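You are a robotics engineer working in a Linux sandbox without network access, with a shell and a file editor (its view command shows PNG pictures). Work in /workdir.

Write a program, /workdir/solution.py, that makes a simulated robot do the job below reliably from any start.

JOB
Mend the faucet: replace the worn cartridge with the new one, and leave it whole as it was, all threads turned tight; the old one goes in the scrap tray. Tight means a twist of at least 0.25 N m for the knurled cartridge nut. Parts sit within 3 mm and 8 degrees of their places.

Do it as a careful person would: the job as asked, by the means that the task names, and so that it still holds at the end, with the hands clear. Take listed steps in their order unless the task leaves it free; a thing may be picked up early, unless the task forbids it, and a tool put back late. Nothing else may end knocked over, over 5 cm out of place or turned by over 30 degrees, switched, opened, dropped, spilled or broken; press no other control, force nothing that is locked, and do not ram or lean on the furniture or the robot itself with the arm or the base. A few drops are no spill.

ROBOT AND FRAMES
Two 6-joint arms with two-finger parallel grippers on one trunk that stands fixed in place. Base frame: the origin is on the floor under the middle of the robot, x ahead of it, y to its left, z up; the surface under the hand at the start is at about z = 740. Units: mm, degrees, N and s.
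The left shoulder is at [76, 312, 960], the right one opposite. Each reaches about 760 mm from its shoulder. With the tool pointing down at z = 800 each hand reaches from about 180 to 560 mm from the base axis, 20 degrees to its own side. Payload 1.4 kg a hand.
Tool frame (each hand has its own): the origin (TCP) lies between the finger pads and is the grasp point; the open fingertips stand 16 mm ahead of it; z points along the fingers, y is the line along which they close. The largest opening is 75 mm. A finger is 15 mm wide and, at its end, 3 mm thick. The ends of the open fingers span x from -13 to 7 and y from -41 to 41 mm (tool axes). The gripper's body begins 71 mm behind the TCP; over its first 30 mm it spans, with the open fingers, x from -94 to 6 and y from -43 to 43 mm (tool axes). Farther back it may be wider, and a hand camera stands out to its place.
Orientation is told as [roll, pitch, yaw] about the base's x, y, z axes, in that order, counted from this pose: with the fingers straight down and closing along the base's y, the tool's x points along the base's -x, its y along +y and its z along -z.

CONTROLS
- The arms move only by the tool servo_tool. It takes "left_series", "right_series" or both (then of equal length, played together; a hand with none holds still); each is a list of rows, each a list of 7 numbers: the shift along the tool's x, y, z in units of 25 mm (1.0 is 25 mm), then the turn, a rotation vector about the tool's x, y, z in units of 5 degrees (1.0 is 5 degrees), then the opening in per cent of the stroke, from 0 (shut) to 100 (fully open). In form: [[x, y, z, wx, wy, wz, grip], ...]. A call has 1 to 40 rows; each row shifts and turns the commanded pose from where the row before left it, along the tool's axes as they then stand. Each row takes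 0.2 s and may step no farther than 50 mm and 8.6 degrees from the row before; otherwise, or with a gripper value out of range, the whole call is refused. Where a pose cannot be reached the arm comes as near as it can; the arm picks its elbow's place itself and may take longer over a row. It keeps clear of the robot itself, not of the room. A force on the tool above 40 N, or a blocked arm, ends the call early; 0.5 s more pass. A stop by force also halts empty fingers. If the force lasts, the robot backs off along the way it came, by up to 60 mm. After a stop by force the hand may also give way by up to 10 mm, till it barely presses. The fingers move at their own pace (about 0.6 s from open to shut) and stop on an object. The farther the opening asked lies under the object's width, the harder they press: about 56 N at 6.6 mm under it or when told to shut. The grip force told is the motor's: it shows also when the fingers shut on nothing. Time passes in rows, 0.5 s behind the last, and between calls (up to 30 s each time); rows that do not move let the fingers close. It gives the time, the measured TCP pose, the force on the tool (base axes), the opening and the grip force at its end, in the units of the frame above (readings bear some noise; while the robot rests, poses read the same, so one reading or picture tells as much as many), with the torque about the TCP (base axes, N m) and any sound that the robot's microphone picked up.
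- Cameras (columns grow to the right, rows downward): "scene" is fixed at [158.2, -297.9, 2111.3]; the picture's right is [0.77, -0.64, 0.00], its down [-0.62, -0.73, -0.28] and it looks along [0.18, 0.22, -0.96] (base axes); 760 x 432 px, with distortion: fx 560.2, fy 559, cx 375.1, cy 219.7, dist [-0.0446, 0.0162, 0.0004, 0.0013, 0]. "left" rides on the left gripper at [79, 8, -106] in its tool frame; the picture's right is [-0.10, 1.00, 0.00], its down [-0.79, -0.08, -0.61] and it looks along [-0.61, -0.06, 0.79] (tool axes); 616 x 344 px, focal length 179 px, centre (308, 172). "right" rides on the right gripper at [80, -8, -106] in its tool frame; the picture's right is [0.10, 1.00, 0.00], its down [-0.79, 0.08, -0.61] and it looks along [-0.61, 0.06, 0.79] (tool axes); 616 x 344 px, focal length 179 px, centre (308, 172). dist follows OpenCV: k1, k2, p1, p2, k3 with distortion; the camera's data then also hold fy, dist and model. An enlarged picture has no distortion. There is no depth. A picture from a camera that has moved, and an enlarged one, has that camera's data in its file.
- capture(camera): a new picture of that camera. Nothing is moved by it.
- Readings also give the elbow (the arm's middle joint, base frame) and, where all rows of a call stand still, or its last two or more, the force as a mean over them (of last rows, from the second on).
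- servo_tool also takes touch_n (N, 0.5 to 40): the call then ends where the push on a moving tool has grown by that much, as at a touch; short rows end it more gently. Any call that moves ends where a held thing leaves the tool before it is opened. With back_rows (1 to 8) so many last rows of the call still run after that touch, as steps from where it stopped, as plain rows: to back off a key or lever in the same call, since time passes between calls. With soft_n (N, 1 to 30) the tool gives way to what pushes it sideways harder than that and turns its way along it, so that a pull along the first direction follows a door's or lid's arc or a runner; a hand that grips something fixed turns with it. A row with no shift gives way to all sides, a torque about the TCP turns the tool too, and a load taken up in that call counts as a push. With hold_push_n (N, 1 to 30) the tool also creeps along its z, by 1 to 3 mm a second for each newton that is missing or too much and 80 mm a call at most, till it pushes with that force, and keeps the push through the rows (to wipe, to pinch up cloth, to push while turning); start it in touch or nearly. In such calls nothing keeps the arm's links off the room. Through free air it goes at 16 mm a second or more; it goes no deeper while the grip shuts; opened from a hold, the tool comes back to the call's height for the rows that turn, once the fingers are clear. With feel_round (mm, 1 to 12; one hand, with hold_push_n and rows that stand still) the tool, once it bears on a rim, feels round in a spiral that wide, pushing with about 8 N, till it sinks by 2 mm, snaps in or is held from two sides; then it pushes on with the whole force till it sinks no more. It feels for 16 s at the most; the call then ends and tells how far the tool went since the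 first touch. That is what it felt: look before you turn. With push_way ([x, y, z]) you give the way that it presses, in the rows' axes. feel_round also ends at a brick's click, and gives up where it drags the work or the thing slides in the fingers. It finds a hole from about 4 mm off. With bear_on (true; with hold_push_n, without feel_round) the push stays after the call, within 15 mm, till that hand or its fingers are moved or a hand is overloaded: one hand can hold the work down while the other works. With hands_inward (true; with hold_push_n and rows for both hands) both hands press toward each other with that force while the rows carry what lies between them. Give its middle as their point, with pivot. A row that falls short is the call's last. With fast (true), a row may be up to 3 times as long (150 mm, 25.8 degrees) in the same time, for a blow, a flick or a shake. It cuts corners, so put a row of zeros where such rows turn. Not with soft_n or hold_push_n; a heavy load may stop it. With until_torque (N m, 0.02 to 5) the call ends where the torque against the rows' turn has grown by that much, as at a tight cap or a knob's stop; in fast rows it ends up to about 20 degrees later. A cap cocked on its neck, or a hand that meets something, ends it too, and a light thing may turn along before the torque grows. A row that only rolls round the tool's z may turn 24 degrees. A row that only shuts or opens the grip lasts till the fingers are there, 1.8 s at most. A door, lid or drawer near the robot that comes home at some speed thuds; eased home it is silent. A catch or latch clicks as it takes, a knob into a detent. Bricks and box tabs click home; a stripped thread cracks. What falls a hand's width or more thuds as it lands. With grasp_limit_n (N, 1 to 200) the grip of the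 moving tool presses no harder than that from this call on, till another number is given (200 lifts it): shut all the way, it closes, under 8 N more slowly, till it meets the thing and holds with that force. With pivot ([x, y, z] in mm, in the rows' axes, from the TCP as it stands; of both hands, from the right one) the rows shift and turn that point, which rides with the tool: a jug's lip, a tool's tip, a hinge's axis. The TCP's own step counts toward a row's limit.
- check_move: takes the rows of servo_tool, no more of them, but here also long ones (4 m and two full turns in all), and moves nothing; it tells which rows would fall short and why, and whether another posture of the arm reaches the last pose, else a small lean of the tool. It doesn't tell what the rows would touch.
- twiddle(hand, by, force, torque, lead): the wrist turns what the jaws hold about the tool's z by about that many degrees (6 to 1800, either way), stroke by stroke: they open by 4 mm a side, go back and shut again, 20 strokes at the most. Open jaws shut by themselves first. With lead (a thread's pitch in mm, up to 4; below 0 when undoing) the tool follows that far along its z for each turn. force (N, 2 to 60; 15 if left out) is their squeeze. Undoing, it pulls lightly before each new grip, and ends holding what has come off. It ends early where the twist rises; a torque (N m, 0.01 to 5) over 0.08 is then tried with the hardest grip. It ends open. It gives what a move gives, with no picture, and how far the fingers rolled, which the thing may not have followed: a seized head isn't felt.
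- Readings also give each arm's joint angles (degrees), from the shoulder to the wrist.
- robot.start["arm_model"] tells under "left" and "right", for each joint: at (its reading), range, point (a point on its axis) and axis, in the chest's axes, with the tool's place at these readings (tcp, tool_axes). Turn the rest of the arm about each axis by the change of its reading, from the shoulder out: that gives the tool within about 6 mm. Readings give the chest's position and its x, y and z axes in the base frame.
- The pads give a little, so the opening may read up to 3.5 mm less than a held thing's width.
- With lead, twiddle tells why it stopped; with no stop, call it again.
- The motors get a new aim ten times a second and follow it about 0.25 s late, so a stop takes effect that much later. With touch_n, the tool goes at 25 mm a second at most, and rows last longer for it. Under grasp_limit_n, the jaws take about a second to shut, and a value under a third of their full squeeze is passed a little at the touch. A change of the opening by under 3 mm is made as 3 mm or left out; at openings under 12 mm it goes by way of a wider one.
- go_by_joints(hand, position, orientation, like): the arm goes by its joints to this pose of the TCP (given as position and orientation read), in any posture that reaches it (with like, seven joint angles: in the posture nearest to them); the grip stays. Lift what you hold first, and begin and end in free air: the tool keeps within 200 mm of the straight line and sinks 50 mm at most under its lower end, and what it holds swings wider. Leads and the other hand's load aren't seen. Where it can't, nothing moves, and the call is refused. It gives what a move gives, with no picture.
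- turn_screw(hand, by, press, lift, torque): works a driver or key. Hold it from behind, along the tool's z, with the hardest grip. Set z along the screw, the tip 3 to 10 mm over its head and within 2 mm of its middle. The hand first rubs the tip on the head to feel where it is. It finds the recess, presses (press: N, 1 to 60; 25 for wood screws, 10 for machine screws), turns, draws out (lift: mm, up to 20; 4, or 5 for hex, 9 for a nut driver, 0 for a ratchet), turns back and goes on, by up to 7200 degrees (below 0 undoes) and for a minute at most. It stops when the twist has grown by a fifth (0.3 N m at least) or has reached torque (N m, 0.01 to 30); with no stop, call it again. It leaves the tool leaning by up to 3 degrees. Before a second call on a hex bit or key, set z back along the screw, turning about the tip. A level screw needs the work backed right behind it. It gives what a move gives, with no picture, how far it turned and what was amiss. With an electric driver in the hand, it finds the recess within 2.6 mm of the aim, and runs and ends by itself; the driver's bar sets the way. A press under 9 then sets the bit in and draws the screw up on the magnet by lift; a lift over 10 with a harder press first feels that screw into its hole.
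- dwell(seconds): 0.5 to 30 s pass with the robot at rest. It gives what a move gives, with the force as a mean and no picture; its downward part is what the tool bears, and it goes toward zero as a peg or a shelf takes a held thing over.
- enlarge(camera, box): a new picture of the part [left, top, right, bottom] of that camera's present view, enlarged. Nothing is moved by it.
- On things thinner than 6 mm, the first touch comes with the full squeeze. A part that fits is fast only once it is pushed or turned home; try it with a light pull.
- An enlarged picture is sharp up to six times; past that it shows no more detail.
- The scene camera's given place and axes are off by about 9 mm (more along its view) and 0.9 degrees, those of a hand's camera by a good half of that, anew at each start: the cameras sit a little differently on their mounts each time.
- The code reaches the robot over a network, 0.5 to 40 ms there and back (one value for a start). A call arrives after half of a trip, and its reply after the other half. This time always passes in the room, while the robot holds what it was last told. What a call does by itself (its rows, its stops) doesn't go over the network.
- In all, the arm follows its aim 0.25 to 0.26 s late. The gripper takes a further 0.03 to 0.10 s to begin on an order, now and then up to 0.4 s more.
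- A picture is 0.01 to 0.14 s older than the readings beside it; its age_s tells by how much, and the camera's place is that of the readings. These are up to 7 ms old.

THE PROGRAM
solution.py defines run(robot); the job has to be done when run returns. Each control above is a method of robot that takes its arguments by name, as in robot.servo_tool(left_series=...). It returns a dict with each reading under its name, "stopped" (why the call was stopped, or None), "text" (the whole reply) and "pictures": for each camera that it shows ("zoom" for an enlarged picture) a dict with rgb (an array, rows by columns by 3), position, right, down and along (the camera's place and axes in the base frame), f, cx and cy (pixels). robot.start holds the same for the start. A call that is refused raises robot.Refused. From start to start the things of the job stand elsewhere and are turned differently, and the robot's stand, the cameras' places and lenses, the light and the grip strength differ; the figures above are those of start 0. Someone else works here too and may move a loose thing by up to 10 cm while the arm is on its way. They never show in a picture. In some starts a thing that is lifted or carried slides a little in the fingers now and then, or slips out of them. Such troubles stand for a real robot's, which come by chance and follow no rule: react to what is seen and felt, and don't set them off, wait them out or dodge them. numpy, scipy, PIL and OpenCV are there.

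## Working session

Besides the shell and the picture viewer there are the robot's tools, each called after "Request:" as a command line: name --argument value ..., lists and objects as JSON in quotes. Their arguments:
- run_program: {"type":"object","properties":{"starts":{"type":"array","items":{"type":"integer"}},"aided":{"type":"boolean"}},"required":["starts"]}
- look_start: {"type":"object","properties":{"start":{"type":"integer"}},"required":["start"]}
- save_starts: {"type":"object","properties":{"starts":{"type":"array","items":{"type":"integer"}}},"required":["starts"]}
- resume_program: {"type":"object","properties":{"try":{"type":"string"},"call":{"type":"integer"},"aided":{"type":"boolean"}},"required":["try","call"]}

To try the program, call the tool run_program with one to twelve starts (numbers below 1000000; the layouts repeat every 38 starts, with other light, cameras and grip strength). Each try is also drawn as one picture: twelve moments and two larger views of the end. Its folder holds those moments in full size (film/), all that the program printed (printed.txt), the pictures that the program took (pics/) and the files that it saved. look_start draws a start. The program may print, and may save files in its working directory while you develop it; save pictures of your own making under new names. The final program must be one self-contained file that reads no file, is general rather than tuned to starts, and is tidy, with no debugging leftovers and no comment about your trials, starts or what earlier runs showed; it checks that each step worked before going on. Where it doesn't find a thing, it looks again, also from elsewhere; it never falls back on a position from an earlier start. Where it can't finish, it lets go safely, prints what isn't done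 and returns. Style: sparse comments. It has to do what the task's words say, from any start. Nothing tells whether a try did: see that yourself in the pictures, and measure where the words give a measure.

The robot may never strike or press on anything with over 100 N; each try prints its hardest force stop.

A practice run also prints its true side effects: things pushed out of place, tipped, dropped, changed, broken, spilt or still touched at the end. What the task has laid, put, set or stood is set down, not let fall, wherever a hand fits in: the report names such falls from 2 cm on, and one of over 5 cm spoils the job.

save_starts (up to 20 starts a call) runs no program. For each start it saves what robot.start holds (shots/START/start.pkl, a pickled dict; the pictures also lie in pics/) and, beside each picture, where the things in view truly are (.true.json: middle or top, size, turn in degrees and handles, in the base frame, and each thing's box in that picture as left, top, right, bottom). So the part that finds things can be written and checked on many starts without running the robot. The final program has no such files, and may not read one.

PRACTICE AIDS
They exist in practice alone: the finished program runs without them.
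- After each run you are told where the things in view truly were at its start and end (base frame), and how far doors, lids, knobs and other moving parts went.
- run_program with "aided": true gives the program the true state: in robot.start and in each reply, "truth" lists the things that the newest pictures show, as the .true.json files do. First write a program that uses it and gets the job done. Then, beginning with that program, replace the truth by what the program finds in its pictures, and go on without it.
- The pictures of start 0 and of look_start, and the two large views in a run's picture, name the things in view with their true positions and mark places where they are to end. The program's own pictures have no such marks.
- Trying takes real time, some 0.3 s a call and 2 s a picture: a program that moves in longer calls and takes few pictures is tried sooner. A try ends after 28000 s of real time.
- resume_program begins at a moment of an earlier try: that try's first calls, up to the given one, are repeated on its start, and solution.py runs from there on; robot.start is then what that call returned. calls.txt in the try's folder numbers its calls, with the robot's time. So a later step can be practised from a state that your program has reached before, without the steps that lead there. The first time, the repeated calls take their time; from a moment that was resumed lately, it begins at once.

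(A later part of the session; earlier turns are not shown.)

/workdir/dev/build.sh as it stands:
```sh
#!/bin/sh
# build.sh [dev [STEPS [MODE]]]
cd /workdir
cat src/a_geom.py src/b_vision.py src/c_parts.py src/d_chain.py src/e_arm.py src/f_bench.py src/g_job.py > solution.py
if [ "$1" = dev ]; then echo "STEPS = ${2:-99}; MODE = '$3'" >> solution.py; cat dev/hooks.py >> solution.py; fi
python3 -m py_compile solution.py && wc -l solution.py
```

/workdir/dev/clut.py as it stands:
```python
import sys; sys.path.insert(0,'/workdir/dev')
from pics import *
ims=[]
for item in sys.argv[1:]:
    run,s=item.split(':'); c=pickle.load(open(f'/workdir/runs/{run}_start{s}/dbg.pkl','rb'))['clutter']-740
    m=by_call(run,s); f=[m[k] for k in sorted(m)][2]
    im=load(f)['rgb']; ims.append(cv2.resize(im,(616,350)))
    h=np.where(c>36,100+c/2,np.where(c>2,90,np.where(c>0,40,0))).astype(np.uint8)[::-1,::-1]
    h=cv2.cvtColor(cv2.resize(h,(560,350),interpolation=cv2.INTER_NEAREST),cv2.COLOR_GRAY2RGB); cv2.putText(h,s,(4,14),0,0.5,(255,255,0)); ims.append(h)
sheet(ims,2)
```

```bash
cd /workdir && cat src/b_vision.py src/c_parts.py src/d_chain.py && cat dev/feas.py && cat dev/sum.sh dev/lg.sh
```

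```text
# ---------------------------------------------------------------- fitting shapes to pictures

Fit = namedtuple('Fit', 'T cov match count score', defaults=(0.0, 0.0, -1.0))


# Greenness and warmth, as differences from the table's.
PALETTE = [
    ('table', 0, 0), ('table', 0.01, -0.09), ('table', 0, 0.2), ('teal', 0.06, -0.27), ('teal', 0.13, -0.45),
    ('grey', -0.16, 0.12), ('grey', -0.2, -0.15), ('green', 0.3, 0), ('blue', -0.18, -0.9), ('red', -0.55, 1.2),
    ('brown', -0.06, 0.75), ('yellow', 0.2, 1.3), ('yellow', 0, 1.6)]


def camera_pose(shot):
    return pose(shot['position'], Rotation.from_matrix(np.transpose([shot['right'], shot['down'], shot['along']])).as_matrix())


class Picture:
    """A picture with its edges and colours. Points are given in the camera's axes."""

    def __init__(self, shot):
        self.rgb = np.asarray(shot['rgb'])[..., :3].astype(np.float32)
        self.f, self.centre = float(shot['f']), np.array([shot['cx'], shot['cy']], float) - 0.5
        self.size = np.array(self.rgb.shape[1::-1])
        self.covered = np.zeros(self.rgb.shape[:2], np.uint8)
        smooth = cv2.GaussianBlur(16 * np.sqrt(self.rgb * (130 / max(np.median(self.rgb[..., 1]), 30)) + 8), (0, 0), 0.9)
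        gx, gy = (cv2.Sobel(smooth, cv2.CV_32F, *d) / 8 for d in ((1, 0), (0, 1)))
        self.tensor = np.dstack([(gx * gx).sum(2), (gx * gy).sum(2), (gy * gy).sum(2)])
        self.maps = {}
        r, g, b = np.log(cv2.GaussianBlur(self.rgb, (0, 0), 0.8) + 10).transpose(2, 0, 1)
        self.hues, self.table_hue = np.dstack([g - (r + b) / 2, r - b]), np.zeros(2)

    def project(self, points):
        return self.centre + self.f * points[..., :2] / np.maximum(points[..., 2:], 1.0)

    def rays(self, pixels):
        flat = (np.asarray(pixels, float) - self.centre) / self.f
        return np.concatenate([flat, np.ones_like(flat[..., :1])], axis=-1)

    def shows(self, pixels, border=3):
        inside = np.all((pixels >= border) & (pixels < self.size - 1 - border), axis=-1)
        return inside & (self.at(self.covered, pixels) == 0)

    def at(self, image, pixels):
        u = np.clip(np.rint(pixels), 0, self.size - 1).astype(int)
        return image[u[..., 1], u[..., 0]]

    def colours(self, points):
        """The name of the colour seen at each point; empty where the picture doesn't show it."""
        pixels = self.project(points)
        hues = self.at(self.hues, pixels) - self.table_hue
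        gaps = [4 * (hues[..., 0] - green) ** 2 + (hues[..., 1] - warm) ** 2 for _, green, warm in PALETTE]
        names = np.array([name for name, _, _ in PALETTE])[np.argmin(gaps, axis=0)]
        return np.where(self.shows(pixels, 1) & (points[..., 2] > 1), names, '')

    def cover(self, corners):
        cv2.fillConvexPoly(self.covered, cv2.convexHull(np.rint(self.project(corners).clip(-9999, 9999)).astype(np.int32)), 1)

    def edge_map(self, blur):
        """Edge strength for eight directions of the normal, spread over `blur` pixels."""
        if blur not in self.maps:
            xx, xy, yy = self.tensor.transpose(2, 0, 1)
            strength = np.sqrt(np.hypot(xx - yy, 2 * xy))
            strength = np.clip(strength - 0.6 * cv2.blur(strength, (9, 9)) - 0.5, 0, None)
            strength = strength / (strength + 2.5) * (self.covered == 0)
            twice = np.arctan2(2 * xy, xx - yy)
            disc = cv2.getStructuringElement(cv2.MORPH_ELLIPSE, (blur | 1, blur | 1))
            layers = [strength * np.clip(np.cos(twice - k * np.pi / 4), 0, 1) ** 3 for k in range(8)]
            self.maps[blur] = np.array([cv2.GaussianBlur(cv2.dilate(layer.astype(np.float32), disc), (0, 0), blur / 2.5)
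                                        for layer in layers])
        return self.maps[blur]

    def edges_along(self, pixels, normals, reach):
        """Offsets and strengths of the edges met along each normal."""
        steps = np.arange(-reach - 1, reach + 1.1, 0.5)
        at = (pixels[:, None] + normals[:, None] * steps[:, None]).astype(np.float32)
        t = cv2.remap(self.tensor, at[..., 0], at[..., 1], cv2.INTER_LINEAR, borderMode=cv2.BORDER_REPLICATE)
        nx, ny = normals[:, :1], normals[:, 1:]
        across = t[..., 0] * nx * nx + 2 * t[..., 1] * nx * ny + t[..., 2] * ny * ny
        g = np.sqrt(np.clip(across, 0, None))
        clean = across > 5 * (t[..., 0] + t[..., 2] - across)
        left, mid, right = g[:, :-4], g[:, 2:-2], g[:, 4:]
        peak = (mid >= g[:, 1:-3]) & (mid > g[:, 3:-1]) & clean[:, 2:-2] & (mid > 1.0)
        offsets = steps[2:-2] + np.clip(0.5 * (right - left) / np.maximum(2 * mid - left - right, 1e-3), -0.5, 0.5)
        return offsets, peak * (mid - 1.0) / (mid + 3.0)


def outline(picture, shape, T, others=()):
    """The visible edge samples of a shape at T; `others` are (shape, pose) that may hide it."""
    back = inv(T)
    e = np.vstack([piece.edges(back[:3, 3]) for piece in shape])
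    e = e[picture.shows(picture.project(apply(T, e[:, :3])))]
    return e[~hidden(e[:, :3], back[:3, 3], [(shape, np.eye(4))] + [(s, back @ S) for s, S in others])]


def linearised(picture, e, T):
    """Pixels and normals of edge samples, and how the pixels move with a step of T."""
    p = apply(T, e[:, :3])
    pixels = picture.project(p)
    by_point = np.zeros((len(p), 2, 3))
    by_point[:, 0, 0] = by_point[:, 1, 1] = 1
    by_point[:, :, 2] = -p[:, :2] / p[:, 2:]
    by_shift = by_point * (picture.f / p[:, 2, None, None]) @ T[:3, :3]
    along = np.einsum('nij,nj->ni', by_shift, e[:, 3:6])
    normals = along[:, ::-1] * (1, -1) / (np.linalg.norm(along, axis=1)[:, None] + 1e-9)
    return pixels, normals, np.concatenate([by_shift, np.radians(np.cross(e[:, None, :3], by_shift))], axis=2)


def guesses(picture, e, T, cov, keep):
    """Poses within the spread `cov` round T at which the edges roughly fit."""
    e = e[np.linspace(0, len(e) - 1, min(len(e), 220)).astype(int)]
    pixels, normals, J = linearised(picture, e, T)
    layer = np.rint(np.arctan2(normals[:, 1], normals[:, 0]) / (np.pi / 8)).astype(int) % 8
    root = np.linalg.cholesky(cov + 1e-6 * np.eye(6))
    sway, axes = np.linalg.eigh(root.T @ np.einsum('nia,nib->ab', J, J) @ root / len(e))
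    sway = np.sqrt(np.clip(sway, 1e-9, None))
    blur = next((b for b in (2, 3, 5, 8) if np.prod(np.maximum(1, 2.5 * sway / b)) < 500), 12)
    draws = np.random.default_rng(0).standard_normal((6, 6000)).T * 1.3

    def scores(z, blur):
        u = pixels + (J.reshape(-1, 6) @ (root @ axes @ z.T)).T.reshape(len(z), -1, 2)
        u = np.clip(np.rint(u), 0, picture.size - 1).astype(int)
        fit = picture.edge_map(blur)[layer, u[..., 1], u[..., 0]] @ e[:, 6] / e[:, 6].sum()
        return fit * np.exp(-0.012 * (z * z).sum(1))

    z = draws * np.minimum(1, sway / blur)
    ranked, found = z[np.argsort(-scores(z, blur))[:400]], []
    while len(ranked) and len(found) < keep:
        best = ranked[0]
        ranked = ranked[np.linalg.norm((ranked - best) * sway, axis=1) > 2.5 * blur]
        for fine in (blur, max(2, blur // 2), 2):
            z = np.vstack([best, best + draws[:300] * np.minimum(0.5, 0.7 * fine / sway)])
            best = z[np.argmax(scores(z, fine))]
        found.append(stepped(T, root @ axes @ best))
    return found


def refine(picture, shape, T, prior, cov, others=()):
    """Pull the shape from T onto the picture's edges, held by the prior pose with its spread."""
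    hold = np.linalg.inv(cov + 1e-6 * np.eye(6))
    for widths in ((3.0, 3.0, 2.0), (2.0, 1.4, 1.4), (1.0, 1.0, 1.0)):
        e = outline(picture, shape, T, others)
        if len(e) < 12:
            return Fit(T, cov)
        pixels, normals, J = linearised(picture, e, T)
        A = np.einsum('ni,nia->na', normals, J)
        offsets, strength = picture.edges_along(pixels, normals, int(3 * widths[0]) + 1)
        away, step = between(prior, T), np.zeros(6)
        for width in widths:
            pull = strength * np.exp(-0.5 * ((offsets - (A @ step)[:, None]) / width) ** 2)
            total = pull.sum(1)
            aim = (pull * offsets).sum(1) / (total + 1e-9)
            met = total / (total + 0.15)
            weight = e[:, 6] * met / (2.5 * width) ** 2
            info = A.T @ (A * weight[:, None]) + hold
            step = np.linalg.solve(info, A.T @ (weight * aim) - hold @ away)
        T = stepped(T, step)
    return Fit(T, np.linalg.inv(info), float(met @ e[:, 6] / e[:, 6].sum()), float(met @ e[:, 6]))


def locate(picture, shape, prior, cov, others=(), keep=3):
    """The best fit of a shape near the prior pose, which is in the camera's axes."""
    best, e = Fit(prior, cov), outline(picture, shape, prior, others)
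    for T in guesses(picture, e, prior, cov, keep) if len(e) >= 12 else ():
        fit = refine(picture, shape, T, prior, cov, others)
        away = between(prior, fit.T)
        score = min(fit.match, fit.count / e[:, 6].sum()) - 0.002 * away @ np.linalg.solve(cov + 1e-6 * np.eye(6), away)
        if score > best.score:
            best = fit._replace(score=score)
    return best

# ---------------------------------------------------------------- the faucet and its parts
# Each has its origin in the middle of its foot; spout, lug and blade point along its y.

BODY = [
    Block((-55, -42, 0), (55, 42, 8.2), (0.3, 0, 1), 3),
    Marks(*[circle(3.6, 9.6, 2, x, y) for x in (-45.05, 45.05) for y in (-32.2, 32.2)]),
    Round([(30.1, 9.3, 0.5), (30.1, 11.3, 0), (26.8, 11.31, 0.7), (26.8, 85.65, 1)], sides=0.4),
    Round([(20.5, 86, 0.3), (20.5, 95.7, 1)], [(17.9, 86, 0), (17.9, 95.7, 1)]),
    Round([(12, 20, 0), (12, 114, 0.2)], sides=0.2, at=pose((0, 0, 44.5), (-80, 0, 0)))]
STEM = Block((-4.9, -4.9, 54.1), (4.9, 4.9, 75.7), (1, 1, 1), 1.3)
BARREL = Round([(17.5, 0, 1), (17.5, 7.1, 1), (17.5, 35.1, 1), (16.5, 35.8, 0.3), (12, 35.81, 0.5), (12, 53, 1), (11, 54.1, 0.5)])
LUG = Block((-2.5, 17, 26), (2.5, 19.9, 34.9), (1, 1, 1), 1.2)
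RING = [Round([(16.55, 0, 1), (16.55, 10.55, 1)], [(12.6, 0, 1), (12.6, 10.55, 1)])]
NUT = [Round([(23.85, 0, 0.7), (23.85, 14.7, 1)], [(20.6, 0, 0.5), (20.6, 11.4, 0), (12.4, 11.5, 1), (12.4, 14.7, 1)])]
DOME = [Round([(26.85, 0, 0.5), (26.85, 20.3, 0.7), (21.3, 32, 1.5)], [(24.7, 0, 0.5), (24.7, 20.3, 0), (17.9, 32, 1.5)], sides=0.5)]
LEVER = [
    Block((-15, -15, 0), (15, 15, 16.6), (1, 0.7, 0.5)),
    Block((-14.2, -14.2, 16.6), (14.2, 14.2, 23.3), (0, 0, 0.8)),
    Block((-7.6, 15, 18), (7.6, 86, 22.5), (0.4, 0, 0.6), 3),
    Marks(*[circle(2.45, 23.6, 2, x, 6.7) for x in (-4.05, 4.05)])]
TRAY = [Block(low, high, (0.5, 0, 1), 4) for low, high in [
    ((-50, -53, 0), (-46, 53, 22)), ((46, -53, 0), (50, 53, 22)), ((-38, -65, 0), (38, -61, 22)), ((-38, 61, 0), (38, 65, 22))]]
TRAY.append(Block((-46, -61, 0), (46, 61, 4), (0, 0, 0)))
PITCH, THREAD = 1.5, 6.0


class Thing:
    """Something that stands on the table, or on another thing.

    It shows from above as a patch of `colour` and `area`; `turns` are the ways it may lie along that patch.
    """

    def __init__(self, name, shape, colour, area, level, turns=(0,)):
        self.name, self.shape, self.colour, self.area, self.level, self.turns = name, shape, colour, area, level, turns
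        self.points = np.vstack([piece.edges(np.array([300.0, 0, 0]))[:, :3] for piece in shape])[::3]
        self.base, self.at, self.seen_by, self.flat, self.fallen = None, None, None, True, False

    @property
    def T(self):
        return self.at if self.base is None else self.base.T @ self.at

    def put(self, T, seen_by=None):
        self.at, self.seen_by = upright((*T[:2, 3], TABLE), yaw_of(T)), seen_by

    def lies(self, place, yaw):
        """The poses that it may have, standing where its patch is."""
        return [upright((*place, TABLE), yaw + turn) for turn in self.turns]

    def tumbled(self, place, yaw):
        return []


class Part(Thing):
    """A part of the faucet.

    The fingers read `width` on it and reach down to `tips` above its foot. Its foot sits at `seat` above the
    table, begins to fit closely at `mouth`, within `capture` of the axis, and is off the faucet at `clear`.
    `tumbles` are the turns that lead to its other ways of lying.
    """

    def __init__(self, *looks, width, tips, seat, mouth, capture, tumbles, clear=138, lean=0,
                 yaws=range(-180, 180, 15), tilts=(0, -5, -10, -15, -20, -30, -40)):
        super().__init__(*looks)
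        self.width, self.tips, self.seat, self.mouth, self.capture = width, tips, seat, mouth, capture
        self.tumbles, self.clear, self.lean, self.opening = tumbles, clear, lean, min(75, width + 22)
        self.grasps = np.array([self.grasp(yaw, tilt) for yaw in yaws for tilt in tilts])

    def grasp(self, yaw, tilt):
        """The tool's pose in the part's axes."""
        lean = np.radians(tilt)
        lowest = 8 * np.cos(lean) + max(-10 * np.sin(lean), 4 * np.sin(lean))
        return tool_at((0, 0, self.tips + lowest), yaw, tilt) @ pose((3, 0, -8))

    def put(self, T, seen_by=None):
        """Note that it lies loose at T; if that is nearly flat on the table, it lies exactly so."""
        off, hinge = wrap(tilt_of(T), 90), np.cross(T[:3, 2], UP)
        levelled = pose(T[:3, 3], rot(off * hinge / max(norm(hinge), 1e-9)) @ T[:3, :3])
        gap = apply(levelled, self.points)[:, 2].min() - TABLE
        self.flat = abs(off) < 6 and abs(gap) < 3.5
        self.base, self.at, self.seen_by, self.fallen = None, raised(levelled, -gap) if self.flat else T, seen_by, False

    def lose(self, T):
        """Note that it was last known at T, and may now lie in any way."""
        self.base, self.at, self.seen_by, self.fallen = None, T, None, True

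    def resting(self, turn):
        """Its pose after a turn, with its middle over the origin and its lowest point on that."""
        points = apply(pose(turn=turn), self.points)
        return pose(-np.r_[(points.min(0) + points.max(0))[:2] / 2, points[:, 2].min()], turn)

    @property
    def lie(self):
        """The way to set it down: as it lies if that is flat on its side or top, else upright."""
        return self.resting(self.T[:3, :3]) if self.flat and tilt_of(self.T) > 45 else np.eye(4)

    def lies(self, place, yaw):
        if len(self.turns) == 1:
            yaw = yaw_of(self.T)
        return [T @ self.resting((0, 0, 0)) for T in super().lies(place, yaw)]

    def tumbled(self, place, yaw):
        return [upright((*place, TABLE), yaw + step) @ self.resting(turn) for turn in self.tumbles for step in range(0, 360, 30)]


def cartridge(name, colour):
    return Part(name, [BARREL, STEM, LUG], colour, 1300, 28, (0, 22, 45, 67), width=22.7, tips=39.5, seat=62, mouth=96,
                capture=1.5, tumbles=[(90, 0, 0), (85, -35, 35)], clear=96, tilts=(0, -10, -20, -30, -40, -50, -60, -90, -110, 40, 50, 90, 110))


# ---------------------------------------------------------------- the arms

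def about(axis, angles):
    return Rotation.from_rotvec(np.radians(angles)[:, None] * axis).as_matrix()


def angle_about(axis, a, b):
    return np.degrees(np.arctan2(np.cross(a, b) @ axis, (a * b).sum(-1) - (a @ axis) * (b @ axis)))


class Chain:
    """An arm's kinematics, for many poses at once: a swivel, three parallel hinges and a wrist."""

    def __init__(self, model, chest):
        moving = [i for i, (low, high) in enumerate(model['range']) if high > low]
        self.at, self.range = np.array(model['at'])[moving], np.array(model['range'], float)[moving]
        self.points = apply(chest, np.array(model['point'])[moving])
        self.axes = np.array(model['axis'])[moving] @ chest[:3, :3].T
        self.axes /= np.linalg.norm(self.axes, axis=1)[:, None]
        self.tool = chest @ pose(model['tcp'], Rotation.from_matrix(np.transpose(model['tool_axes'])).as_matrix())
        self.wrist = self.points[5] + self.axes[5] * ((self.points[4] - self.points[5]) @ self.axes[5])
        upper, lower = np.diff(self.points[1:4], axis=0)
        self.straight = self.at[2] - angle_about(self.axes[1], upper, lower)
        self.range[2, 0] = max(self.range[2, 0], self.straight + 10)

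    def poses(self, joints):
        T = np.tile(self.tool, (len(joints), 1, 1))
        for i in range(5, -1, -1):
            R = about(self.axes[i], joints[:, i] - self.at[i])
            T[:, :3, 3] -= self.points[i]
            T[:, :3] = R @ T[:, :3]
            T[:, :3, 3] += self.points[i]
        return T

    def joints(self, poses, errors=0.0):
        """Joint angles with the elbow up, less their errors, and by how many degrees they keep off their limits."""
        (swivel, hinge, _, _, side, roll), (base, shoulder, elbow, fore) = self.axes, self.points[:4]
        turn = poses[:, :3, :3] @ self.tool[:3, :3].T
        wrist = poses[:, :3, 3] + turn @ (self.wrist - self.tool[:3, 3]) - base
        aside = np.degrees(np.arcsin((self.wrist - base) @ hinge / np.linalg.norm(wrist[:, :2], axis=1).clip(1)))
        q0 = angle_about(swivel, np.cross(hinge, UP), wrist) - aside * (swivel @ UP)
        back = about(swivel, -q0)
        turn, wrist = back @ turn, np.einsum('nij,nj->ni', back, wrist) + base
        along, lean = turn @ roll, np.cross(side, roll) @ hinge
        q4 = np.degrees(np.arcsin(np.clip(along @ hinge, -1, 1)) - np.arcsin(roll @ hinge)) * np.sign(lean)
        leant = about(side, q4)
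        pitch = angle_about(hinge, leant @ roll, along)
        q5 = angle_about(roll, hinge @ turn, hinge @ leant)
        reach = wrist - about(hinge, pitch) @ (self.wrist - fore) - shoulder
        upper, lower = norm(np.cross(hinge, elbow - shoulder)), norm(np.cross(hinge, fore - elbow))
        bend = (np.square(np.cross(hinge, reach)).sum(1) - upper ** 2 - lower ** 2) / (2 * upper * lower)
        q2 = np.degrees(np.arccos(np.clip(bend, -1, 1))) + self.straight - self.at[2]
        q1 = angle_about(hinge, elbow - shoulder + about(hinge, q2) @ (fore - elbow), reach)
        q = wrap(self.at + np.c_[q0, q1, q2, pitch - q1 - q2, q4, q5] - errors)
        spare = np.minimum(q - self.range[:, 0], self.range[:, 1] - q).min(1)
        return q, np.minimum(spare, (0.985 - abs(bend)) * 43)
import sys; sys.path.insert(0,'/workdir/dev')
from vt import *
g=load_src('a_geom','b_vision','c_parts','d_chain','e_arm','f_bench','g_job'); globals().update({k:v for k,v in g.items() if k[0]!='_'})
class R: start=pickle.load(open('/workdir/shots/10/start.pkl','rb')); Refused=KeyError
m=Mender(R); m.clutter[:]=740; arm=m.arms[0]
for xy in (525,130),(525,330),(525,230),(425,130),(425,330),(550,130):
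  m.faucet.put(upright((*xy,740),0))
  for e in [(0,0,0),(8,0,0),(-8,0,0),(-5,4,7),(-5,-4,-7),(6,4,-7),(6,-4,7)]:
    m.errors.mean[3:6]=e; out=[]
    for p in m.lever,m.dome,m.ring,m.nut,m.worn:
        c=m.rate(arm,p,p.T@p.grasps,True); out.append(f'{np.isfinite(c).sum():3d} {c.min():4.1f}')
    try: st=m.stroke(arm); st=f'{st[0]} {st[2]-st[1]:.0f}'
    except Trouble as t: st='NONE'
    print(xy,e,*out,st,arm.solve(arm.lookouts)[1].min().round(),sep=' | ')
#!/bin/sh
# sum.sh RUN : the unusual lines of each log
for d in /workdir/runs/$1_start*; do echo "== ${d##*/} $(tail -2 $d/printed.txt | head -1 | cut -c1-60)"; grep -E "TROUBLE|REFUSED|STOP|short|False|Traceback| hook " $d/log.txt | grep -vE "stops False|base False" | sed -E 's/ match [0-9.]* / /; s/  */ /g; s/^\[ ?([0-9]+) [0-9.]*\]/\1/; s/ n1 score / /; s/ cnt [0-9]+//; s/ d\[[^]]*\]//; s/\.0([],) ])/\1/g' | cut -c1-${W:-130} | head -${N:-10}; done
#!/bin/sh
# lg.sh RUN START FROM TO [grep -v pattern]
grep -v "route vias" /workdir/runs/$1_start$2/log.txt | awk -F'[][ ]+' -v a=${3:-0} -v b=${4:-99999} '$2>=a && $2<=b' | grep -Ev "${5:-zzzz}" | sed -E 's/ match [0-9.]* / /; s/  */ /g; s/^\[ ?([0-9]+) [0-9.]*\]/\1/; s/ n1 score / /; s/ cnt [0-9]+//; s/ d\[[^]]*\]//; s/\.0([],) ])/\1/g' | cut -c1-${W:-150}
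```

```bash
cd /workdir && sh dev/build.sh dev 1 && python3 dev/feas.py | cut -c1-110
```

```text
1781 solution.py
(525, 130) | (0, 0, 0) |   3  2.6 |  23  1.9 |  24  1.9 |  26  1.8 |  14  1.9 | -15 126 | 14.0
(525, 130) | (8, 0, 0) |   4  2.5 |  28  1.8 |  30  1.9 |  41  1.8 |  26  1.8 | -10 126 | 15.0
(525, 130) | (-8, 0, 0) |   0  inf |   5  2.9 |   6  3.0 |   6  2.8 |   6  2.9 | -20 110 | 5.0
(525, 130) | (-5, 4, 7) |   1  3.8 |  11  2.3 |  11  2.3 |  13  2.2 |   8  2.2 | -15 115 | 9.0
(525, 130) | (-5, -4, -7) |   1  4.0 |   8  2.4 |   8  2.4 |  11  2.3 |   8  2.4 | -20 126 | 7.0
(525, 130) | (6, 4, -7) |   4  2.7 |  28  1.8 |  30  1.8 |  41  1.8 |  26  1.8 | -10 126 | 15.0
(525, 130) | (6, -4, 7) |   4  2.5 |  28  1.8 |  30  1.8 |  40  1.8 |  26  1.8 | -10 126 | 14.0
(525, 330) | (0, 0, 0) |   6  1.8 |  66  1.4 |  66  1.4 |  68  1.3 |  37  1.4 | -5 126 | 14.0
(525, 330) | (8, 0, 0) |   6  1.7 |  68  1.3 |  68  1.3 |  71  1.3 |  40  1.3 | -5 126 | 15.0
(525, 330) | (-8, 0, 0) |   0  inf |  17  1.9 |  17  1.9 |  19  1.9 |  10  1.9 | -15 126 | 5.0
(525, 330) | (-5, 4, 7) |   0  inf |  32  1.7 |  32  1.8 |  35  1.7 |  24  1.7 | -10 126 | 9.0
(525, 330) | (-5, -4, -7) |   0  inf |  32  1.7 |  33  1.7 |  35  1.7 |  23  1.7 | -10 126 | 7.0
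(525, 330) | (6, 4, -7) |   6  1.7 |  65  1.3 |  65  1.3 |  68  1.3 |  38  1.3 | -5 126 | 15.0
(525, 330) | (6, -4, 7) |   6  1.7 |  68  1.3 |  68  1.3 |  71  1.2 |  40  1.3 | -5 126 | 14.0
(525, 230) | (0, 0, 0) |   6  2.1 |  66  1.5 |  66  1.6 |  68  1.5 |  37  1.5 | -5 126 | 14.0
(525, 230) | (8, 0, 0) |   6  2.0 |  67  1.4 |  67  1.5 |  68  1.4 |  38  1.4 | -5 126 | 15.0
(525, 230) | (-8, 0, 0) |   0  inf |  17  2.0 |  18  2.0 |  18  2.0 |  10  2.0 | -15 126 | 5.0
(525, 230) | (-5, 4, 7) |   1  4.8 |  30  1.8 |  30  1.8 |  32  1.8 |  20  1.8 | -10 126 | 9.0
(525, 230) | (-5, -4, -7) |   2  4.2 |  29  1.8 |  29  1.8 |  31  1.8 |  19  1.8 | -10 126 | 7.0
(525, 230) | (6, 4, -7) |   6  2.0 |  65  1.4 |  65  1.5 |  66  1.4 |  37  1.4 | -5 126 | 15.0
(525, 230) | (6, -4, 7) |   6  1.9 |  67  1.4 |  67  1.4 |  68  1.4 |  38  1.4 | -5 126 | 14.0
(425, 130) | (0, 0, 0) |   5  2.4 |  78  0.8 |  78  0.8 |  78  0.8 |  47  0.8 | 0 126 | 14.0
(425, 130) | (8, 0, 0) |   5  2.5 |  77  0.8 |  77  0.8 |  77  0.8 |  46  0.8 | 0 126 | 15.0
(425, 130) | (-8, 0, 0) |   5  2.3 |  72  1.2 |  72  1.2 |  77  1.2 |  46  1.2 | -5 126 | 5.0
(425, 130) | (-5, 4, 7) |   6  2.3 |  75  1.1 |  75  1.1 |  75  1.0 |  45  1.0 | 0 126 | 9.0
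(425, 130) | (-5, -4, -7) |   3  3.6 |  74  1.1 |  74  1.2 |  75  1.1 |  45  1.1 | 0 126 | 7.0
(425, 130) | (6, 4, -7) |   3  3.0 |  76  0.8 |  76  0.8 |  76  0.8 |  46  0.8 | 0 126 | 15.0
(425, 130) | (6, -4, 7) |   6  2.3 |  78  0.8 |  78  0.8 |  78  0.8 |  46  0.8 | 0 126 | 14.0
(425, 330) | (0, 0, 0) |   6  0.9 |  78  0.7 |  78  0.7 |  78  0.7 |  47  0.7 | 0 126 | 14.0
(425, 330) | (8, 0, 0) |   6  0.9 |  78  0.7 |  78  0.7 |  78  0.7 |  47  0.7 | 0 126 | 15.0
(425, 330) | (-8, 0, 0) |   6  1.3 |  78  1.1 |  78  1.1 |  78  1.0 |  47  1.0 | 0 126 | 5.0
(425, 330) | (-5, 4, 7) |   6  1.0 |  75  0.9 |  75  0.9 |  75  0.8 |  45  0.9 | 0 126 | 9.0
(425, 330) | (-5, -4, -7) |   6  1.1 |  75  0.9 |  75  0.9 |  75  0.9 |  45  0.9 | 0 126 | 7.0
(425, 330) | (6, 4, -7) |   6  0.9 |  77  0.7 |  77  0.7 |  77  0.7 |  46  0.7 | 0 126 | 15.0
(425, 330) | (6, -4, 7) |   6  0.9 |  76  0.7 |  76  0.7 |  76  0.7 |  46  0.7 | 0 126 | 14.0
(550, 130) | (0, 0, 0) |   1  4.8 |   7  2.5 |   7  2.6 |   7  2.4 |   7  2.5 | -20 125 | 14.0
(550, 130) | (8, 0, 0) |   2  4.2 |   7  2.4 |   7  2.4 |  11  2.3 |   8  2.4 | -20 126 | 15.0
(550, 130) | (-8, 0, 0) |   0  inf |   0  inf |   0  inf |   0  inf |   0  inf | NONE | 5.0
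(550, 130) | (-5, 4, 7) |   0  inf |   1  4.7 |   2  4.8 |   3  4.1 |   3  4.3 | -20 75 | 9.0
(550, 130) | (-5, -4, -7) |   0  inf |   0  inf |   0  inf |   1  5.0 |   1  5.3 | -20 60 | 7.0
(550, 130) | (6, 4, -7) |   2  4.2 |   7  2.4 |   7  2.4 |  11  2.3 |   8  2.3 | -20 126 | 15.0
(550, 130) | (6, -4, 7) |   2  4.1 |   7  2.4 |   7  2.4 |  11  2.3 |   8  2.3 | -20 126 | 14.0
```

Request:
run_program --starts '[43,51,49,46]' --aided true

```text
start 43: the program ran to its end; ended at 42 s after 33 calls; force stops 0; side effects: none; picture: runs/042_start43/film.png
truly, at the start (base frame, mm): new cartridge middle [315.0, 111.0, 778.0], turned 149.0 degrees; faucet lever middle [425.0, 266.0, 872.0], turned -180.0 degrees; faucet dome middle [425.0, 230.0, 842.0], turned -180.0 degrees; worn cartridge middle [425.0, 231.0, 840.0], turned -180.0 degrees; scrap tray top [453.0, -28.0, 744.0], turned -166.0 degrees; bleach cup middle [180.0, 240.0, 756.0], turned -82.0 degrees; scrap tray middle [453.0, -28.0, 751.0], turned -166.0 degrees; cup cover middle [240.0, 40.0, 749.0], turned -86.0 degrees
truly, at the end (base frame, mm): new cartridge middle [315.0, 111.0, 778.0], turned 149.0 degrees; heat limit ring middle [425.0, 230.0, 848.0], turned -180.0 degrees; faucet lever middle [425.0, 266.0, 872.0], turned -180.0 degrees; faucet dome middle [425.0, 230.0, 842.0], turned -180.0 degrees; worn cartridge middle [425.0, 231.0, 840.0], turned -180.0 degrees; scrap tray top [453.0, -28.0, 744.0], turned -166.0 degrees; bleach cup middle [180.0, 240.0, 756.0], turned -82.0 degrees
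The faucet is mended.
calls 33 pics 13 real 42 cpu 14

start 51: the program ran to its end; ended at 34 s after 27 calls; force stops 0; side effects: none; picture: runs/042_start51/film.png
truly, at the start (base frame, mm): new cartridge middle [331.0, -205.0, 778.0], turned -30.0 degrees; heat limit ring middle [475.0, 130.0, 848.0], turned -180.0 degrees; faucet lever middle [475.0, 166.0, 872.0], turned -180.0 degrees; faucet dome middle [475.0, 130.0, 842.0], turned -180.0 degrees; scrap tray top [475.0, -300.0, 744.0], turned -90.0 degrees; bleach cup middle [230.0, 140.0, 756.0], turned -82.0 degrees; cup cover middle [290.0, -60.0, 749.0], turned -86.0 degrees; scrap tray middle [475.0, -300.0, 751.0], turned -90.0 degrees
truly, at the end (base frame, mm): new cartridge middle [331.0, -205.0, 778.0], turned -30.0 degrees; heat limit ring middle [475.0, 130.0, 848.0], turned -180.0 degrees; faucet lever middle [475.0, 166.0, 872.0], turned -180.0 degrees; faucet dome middle [475.0, 130.0, 842.0], turned -180.0 degrees; worn cartridge middle [475.0, 132.0, 840.0], turned -180.0 degrees; scrap tray top [475.0, -300.0, 744.0], turned -90.0 degrees; scrap tray middle [475.0, -300.0, 751.0], turned -90.0 degrees; bleach cup middle [230.0, 140.0, 756.0], turned -82.0 degrees; cup cover middle [290.0, -60.0, 749.0], turned -86.0 degrees
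The faucet is mended.
calls 27 pics 11 real 40 cpu 13

start 49: the program ran to its end; ended at 36 s after 29 calls; force stops 0; side effects: none; picture: runs/042_start49/film.png
truly, at the start (base frame, mm): new cartridge middle [518.0, -75.0, 778.0], turned -143.0 degrees; heat limit ring middle [525.0, 230.0, 848.0], turned -180.0 degrees; faucet lever middle [525.0, 266.0, 872.0], turned -180.0 degrees; faucet dome middle [525.0, 230.0, 842.0], turned -180.0 degrees; worn cartridge middle [525.0, 231.0, 840.0], turned -180.0 degrees; scrap tray top [493.0, 70.0, 744.0], turned -94.0 degrees; bleach cup middle [280.0, 240.0, 756.0], turned -82.0 degrees; cup cover middle [340.0, 40.0, 749.0], turned -86.0 degrees; scrap tray middle [493.0, 70.0, 751.0], turned -94.0 degrees; leaflet middle [772.0, -79.0, 873.0], turned -92.0 degrees
truly, at the end (base frame, mm): new cartridge middle [518.0, -75.0, 778.0], turned -143.0 degrees; heat limit ring middle [525.0, 230.0, 848.0], turned -180.0 degrees; faucet lever middle [525.0, 266.0, 872.0], turned -180.0 degrees; faucet dome middle [525.0, 230.0, 842.0], turned -180.0 degrees; worn cartridge middle [525.0, 231.0, 840.0], turned -180.0 degrees; scrap tray top [493.0, 70.0, 744.0], turned -94.0 degrees; bleach cup middle [280.0, 240.0, 756.0], turned -82.0 degrees
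The faucet is mended.
calls 29 pics 11 real 38 cpu 11

start 46: the program ran to its end; ended at 52 s after 38 calls; force stops 0; side effects: none; picture: runs/042_start46/film.png
truly, at the start (base frame, mm): new cartridge middle [566.0, 22.0, 778.0], turned 76.0 degrees; heat limit ring middle [475.0, 180.0, 848.0], turned -180.0 degrees; faucet lever middle [475.0, 216.0, 872.0], turned -180.0 degrees; faucet dome middle [475.0, 180.0, 842.0], turned -180.0 degrees; scrap tray top [423.0, -181.0, 744.0], turned 138.0 degrees; cup cover middle [290.0, -10.0, 749.0], turned -86.0 degrees; scrap tray middle [423.0, -181.0, 751.0], turned 138.0 degrees; bleach cup middle [230.0, 190.0, 756.0], turned -82.0 degrees
truly, at the end (base frame, mm): new cartridge middle [566.0, 22.0, 778.0], turned 76.0 degrees; heat limit ring middle [475.0, 180.0, 848.0], turned -180.0 degrees; faucet lever middle [475.0, 216.0, 872.0], turned -180.0 degrees; faucet dome middle [475.0, 180.0, 842.0], turned -180.0 degrees; worn cartridge middle [475.0, 181.0, 840.0], turned -180.0 degrees; scrap tray top [423.0, -181.0, 744.0], turned 138.0 degrees; bleach cup middle [230.0, 190.0, 756.0], turned -82.0 degrees; scrap tray middle [423.0, -181.0, 751.0], turned 138.0 degrees
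The faucet is mended.
calls 38 pics 14 real 51 cpu 15
```

```bash
cd /workdir && for s in 43 51 49 46; do echo == $s; W=170 sh dev/lg.sh 042 $s 0 999 travel; done; python3 dev/clut.py 042:43 042:51 042:49 042:46
```

```text
== 43
0 ===== find the faucet, the new cartridge and the tray
4 find_camera left 0.71
8 find_camera right 0.72
21 sight l faucet True n4 score 0.41 -> (436.5,234.3,740 y-179 t0) 
21 find faucet flat True base False
25 sight l faucet False 0.42 -> (436.5,234.3,740 y-179 t0) 
25 sight l faucet True 0.52 -> (431,228.1,740 y179.6 t0) 
29 sight l faucet False 0.50 -> (431,228.1,740 y179.6 t0) 
29 sight l faucet True 0.50 -> (427.4,229.3,740 y179.6 t0) 
33 sight l faucet False 0.47 -> (427.4,229.3,740 y179.6 t0) 
33 sight l faucet True 0.48 -> (427.3,228.8,740 y179.5 t0) 
33 survey errors [ 0.19 -0.34 -2.04] tray (452.2,-36.3,740 y-76 t0) new (306.3,102.1,740 y-63.4 t0)
33 play [[-0.34 -0.68 -0.7 -0.41 -0.43 -0.54]
 [ 0.17 0.68 0.46 0.28 0.31 0.22]] errors [ 0.06 -0.01 0.02 0.19 -0.34 -2.04] [0. 0. 0. 0. 0. 0.]
== 51
0 ===== find the faucet, the new cartridge and the tray
4 find_camera left 0.81
8 find_camera right 0.79
15 sight l faucet True n4 score 0.47 -> (475,126.1,740 y-1.5 t0) 
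15 find faucet flat True base False
19 sight l faucet False 0.54 -> (475,126.1,740 y-1.5 t0) 
19 sight l faucet True 0.54 -> (474.8,126.5,740 y-0.5 t0) 
23 sight l faucet False 0.53 -> (474.8,126.5,740 y-0.5 t0) 
23 sight l faucet True 0.53 -> (474.5,127.5,740 y-0.4 t0) 
27 sight l faucet False 0.49 -> (474.5,127.5,740 y-0.4 t0) 
27 sight l faucet True 0.49 -> (473.7,129.4,740 y0.1 t0) 
27 survey errors [ 0.77 -0.32 1.52] tray (470,-300,740 y0 t0) new (321.7,-197.8,740 y33.7 t0)
27 play [[-0.24 -0.6 -0.45 -0.44 -0.26 -0.32]
 [ 0.15 0.6 0.21 0.2 0.29 0.24]] errors [ 0.08 -0.06 0.11 0.77 -0.32 1.52] [0. 0. 0. 0. 0. 0.]
== 49
0 ===== find the faucet, the new cartridge and the tray
4 find_camera left 0.74
8 find_camera right 0.80
15 sight l faucet True n4 score 0.49 -> (529.5,223.6,740 y-3 t0) 
15 find faucet flat True base False
19 sight l faucet False 0.55 -> (529.5,223.6,740 y-3 t0) 
19 sight l faucet True 0.55 -> (529.4,223.5,740 y-0.4 t0) 
23 sight l faucet False 0.56 -> (529.4,223.5,740 y-0.4 t0) 
23 sight l faucet True 0.56 -> (528.4,224.9,740 y-0.6 t0) 
27 sight l faucet True 0.67 -> (528.3,225.9,740 y-0.4 t0) 
27 survey errors [ 5.7 -0.77 3.48] tray (499,63,740 y-4.8 t0) new (516.3,-84.8,740 y-90 t0)
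29 play [[-0.21 -0.73 -0.63 -0.36 -0.28 -0.17]
 [ 0.29 0.56 0.46 0.29 0.42 0.35]] errors [ 0.01 -0.05 0.01 5.7 -0.77 3.48] [0. 0. 0. 0. 0. 0.]
== 46
0 ===== find the faucet, the new cartridge and the tray
4 find_camera left 0.38
8 find_camera right 0.77
17 sight l faucet False n4 score 0.29 -> None 
24 sight l faucet True n4 score 0.44 -> (444.1,189.5,740 y-6.1 t0) 
24 find faucet flat True base False
28 sight l faucet False 0.16 -> (444.1,189.5,740 y-6.1 t0) 
28 sight l faucet True 0.41 -> (443,191.1,740 y1.3 t0) 
32 sight l faucet False 0.39 -> (443,191.1,740 y1.3 t0) 
32 sight l faucet True 0.41 -> (454,188.3,740 y0.7 t0) 
36 sight l faucet False 0.43 -> (454,188.3,740 y0.7 t0) 
36 sight l faucet True 0.47 -> (451.1,193.5,740 y-0.5 t0) 
36 survey errors [-6.96 2.9 6.64] tray (420,-179.1,740 y47.5 t0) new (561.3,30.2,740 y-90 t0)
38 play [[-0.22 -0.7 -0.46 -0.44 -0.44 -0.22]
 [ 0.25 0.66 0.55 0.23 0.19 0.32]] errors [-0. 0.96 0.9 -6.96 2.9 6.64] [0. 0. 0. 0. 0. 0.]
```

View /tmp/m.png

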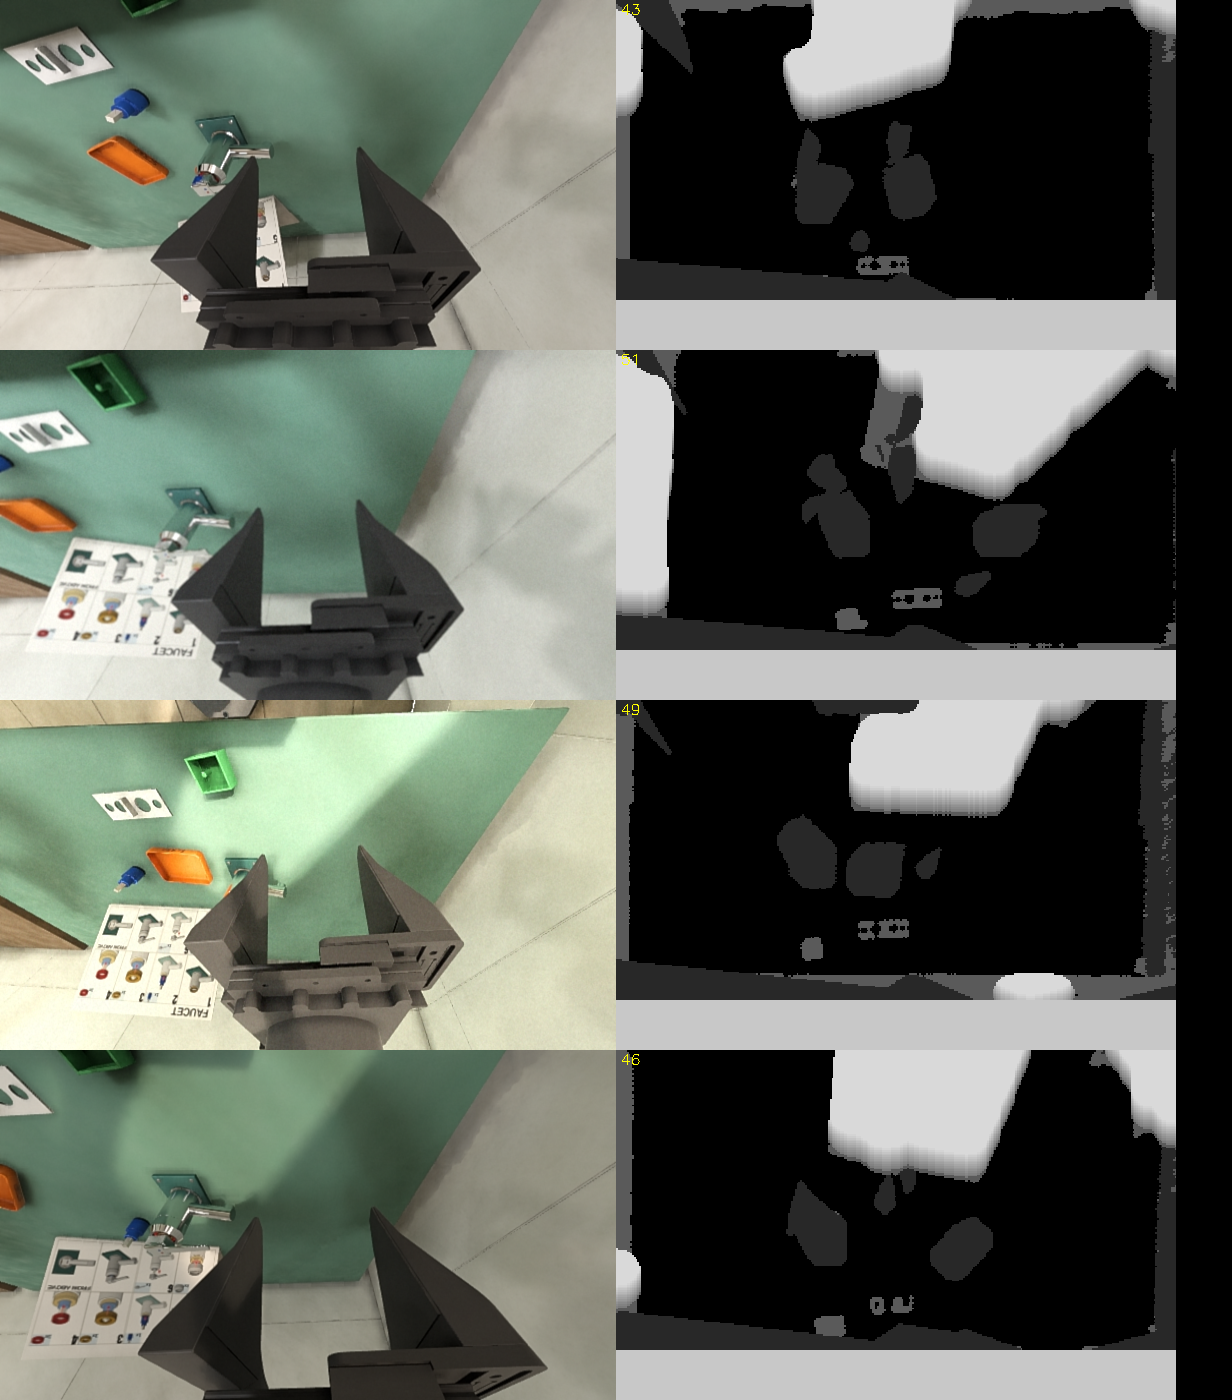

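```bash
cd /workdir && cat dev/pics.py; python3 dev/pics.py 042:43:21,25 042:46:4,17,24,36 3 0.7; ls runs/042_start46/pics | head -40; cat runs/042_start46/calls.txt | cut -c1-100 | head -30
```

```text
import sys,glob,os; sys.path.insert(0,'/workdir/dev')
from vt import *
# pics.py RUN START call,call,... [cols] [scale]   pictures taken at those calls, with the fits drawn in
def by_call(run,start):
    D=f'/workdir/runs/{run}_start{start}'
    calls=[l.split() for l in open(D+'/calls.txt')]
    n=[int(c[0]) for c in calls if c[-1]=='enlarge']
    fs=sorted(glob.glob(D+'/pics/*zoom.png'),key=lambda f:int(os.path.basename(f).split('_')[0]))
    return dict(zip(n,fs))
def load(f):
    d=json.load(open(f[:-4]+'.json')); d['rgb']=np.array(Image.open(f).convert('RGB')); return d
if __name__=='__main__':
    ims=[]
    k=float(sys.argv[3]) if len(sys.argv)>3 else 1
    for item in sys.argv[1].split('+'):
        run,start,cs=item.split(':'); m=by_call(run,start)
        try: dr=pickle.load(open(f'/workdir/runs/{run}_start{start}/dbg.pkl','rb'))['draw']
        except Exception: dr=[]
        if '-' in cs: a,b=map(int,cs.split('-')); cs=[c for c in m if a<=c<=b]
        else: cs=[int(c) for c in cs.split(',')]
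        for c in cs:
            im=cv2.resize(load(m[c])['rgb'],None,fx=k,fy=k,interpolation=cv2.INTER_AREA if k<1 else cv2.INTER_CUBIC); t=f'{start}:{c}'
            for i,d in enumerate([d for d in dr if d[0]==c]):
                t+=f' {d[1][:6]} {d[2]:.2f}'
                if not os.environ.get('RAW'):
                  for p in d[3]: cv2.circle(im,(int(((p[0]+.5)*k-.5)*16),int(((p[1]+.5)*k-.5)*16)),10,[(255,0,255),(0,255,255),(255,255,0)][i%3],-1,cv2.LINE_AA,4)
            cv2.putText(im,t,(4,14),cv2.FONT_HERSHEY_SIMPLEX,0.45,(255,255,0),1,cv2.LINE_AA); ims.append(im)
    sheet(ims,int(sys.argv[2]) if len(sys.argv)>2 else 3)
000_left.json
000_left.png
000_right.json
000_right.png
000_scene.json
000_scene.png
004_zoom.json
004_zoom.png
009_zoom.json
009_zoom.png
012_zoom.json
012_zoom.png
016_zoom.json
016_zoom.png
019_zoom.json
019_zoom.png
023_zoom.json
023_zoom.png
026_zoom.json
026_zoom.png
027_zoom.json
027_zoom.png
031_zoom.json
031_zoom.png
032_zoom.json
032_zoom.png
036_zoom.json
036_zoom.png
037_zoom.json
037_zoom.png
041_zoom.json
041_zoom.png
042_zoom.json
042_zoom.png
1 0.9 s go_by_joints
2 2.7 s servo_tool
3 3.6 s servo_tool
4 3.7 s enlarge
5 4.7 s go_by_joints
6 8.3 s servo_tool
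7 9.2 s servo_tool
8 9.2 s enlarge
9 10.2 s go_by_joints
10 11.0 s servo_tool
11 11.0 s enlarge
12 11.9 s go_by_joints
13 16.6 s servo_tool
14 16.6 s enlarge
15 17.5 s go_by_joints
16 19.1 s servo_tool
17 19.1 s enlarge
18 21.0 s go_by_joints
19 25.8 s servo_tool
20 25.8 s enlarge
21 26.6 s go_by_joints
22 28.4 s servo_tool
23 28.5 s enlarge
24 28.6 s enlarge
25 30.4 s go_by_joints
26 33.0 s servo_tool
27 33.0 s enlarge
28 33.1 s enlarge
29 37.4 s go_by_joints
30 40.1 s servo_toolTraceback (most recent call last):
  File "/workdir/dev/pics.py", line 28, in <module>
    sheet(ims,int(sys.argv[2]) if len(sys.argv)>2 else 3)
              ~~~^^^^^^^^^^^^^
ValueError: invalid literal for int() with base 10: '042:46:4,17,24,36'
```

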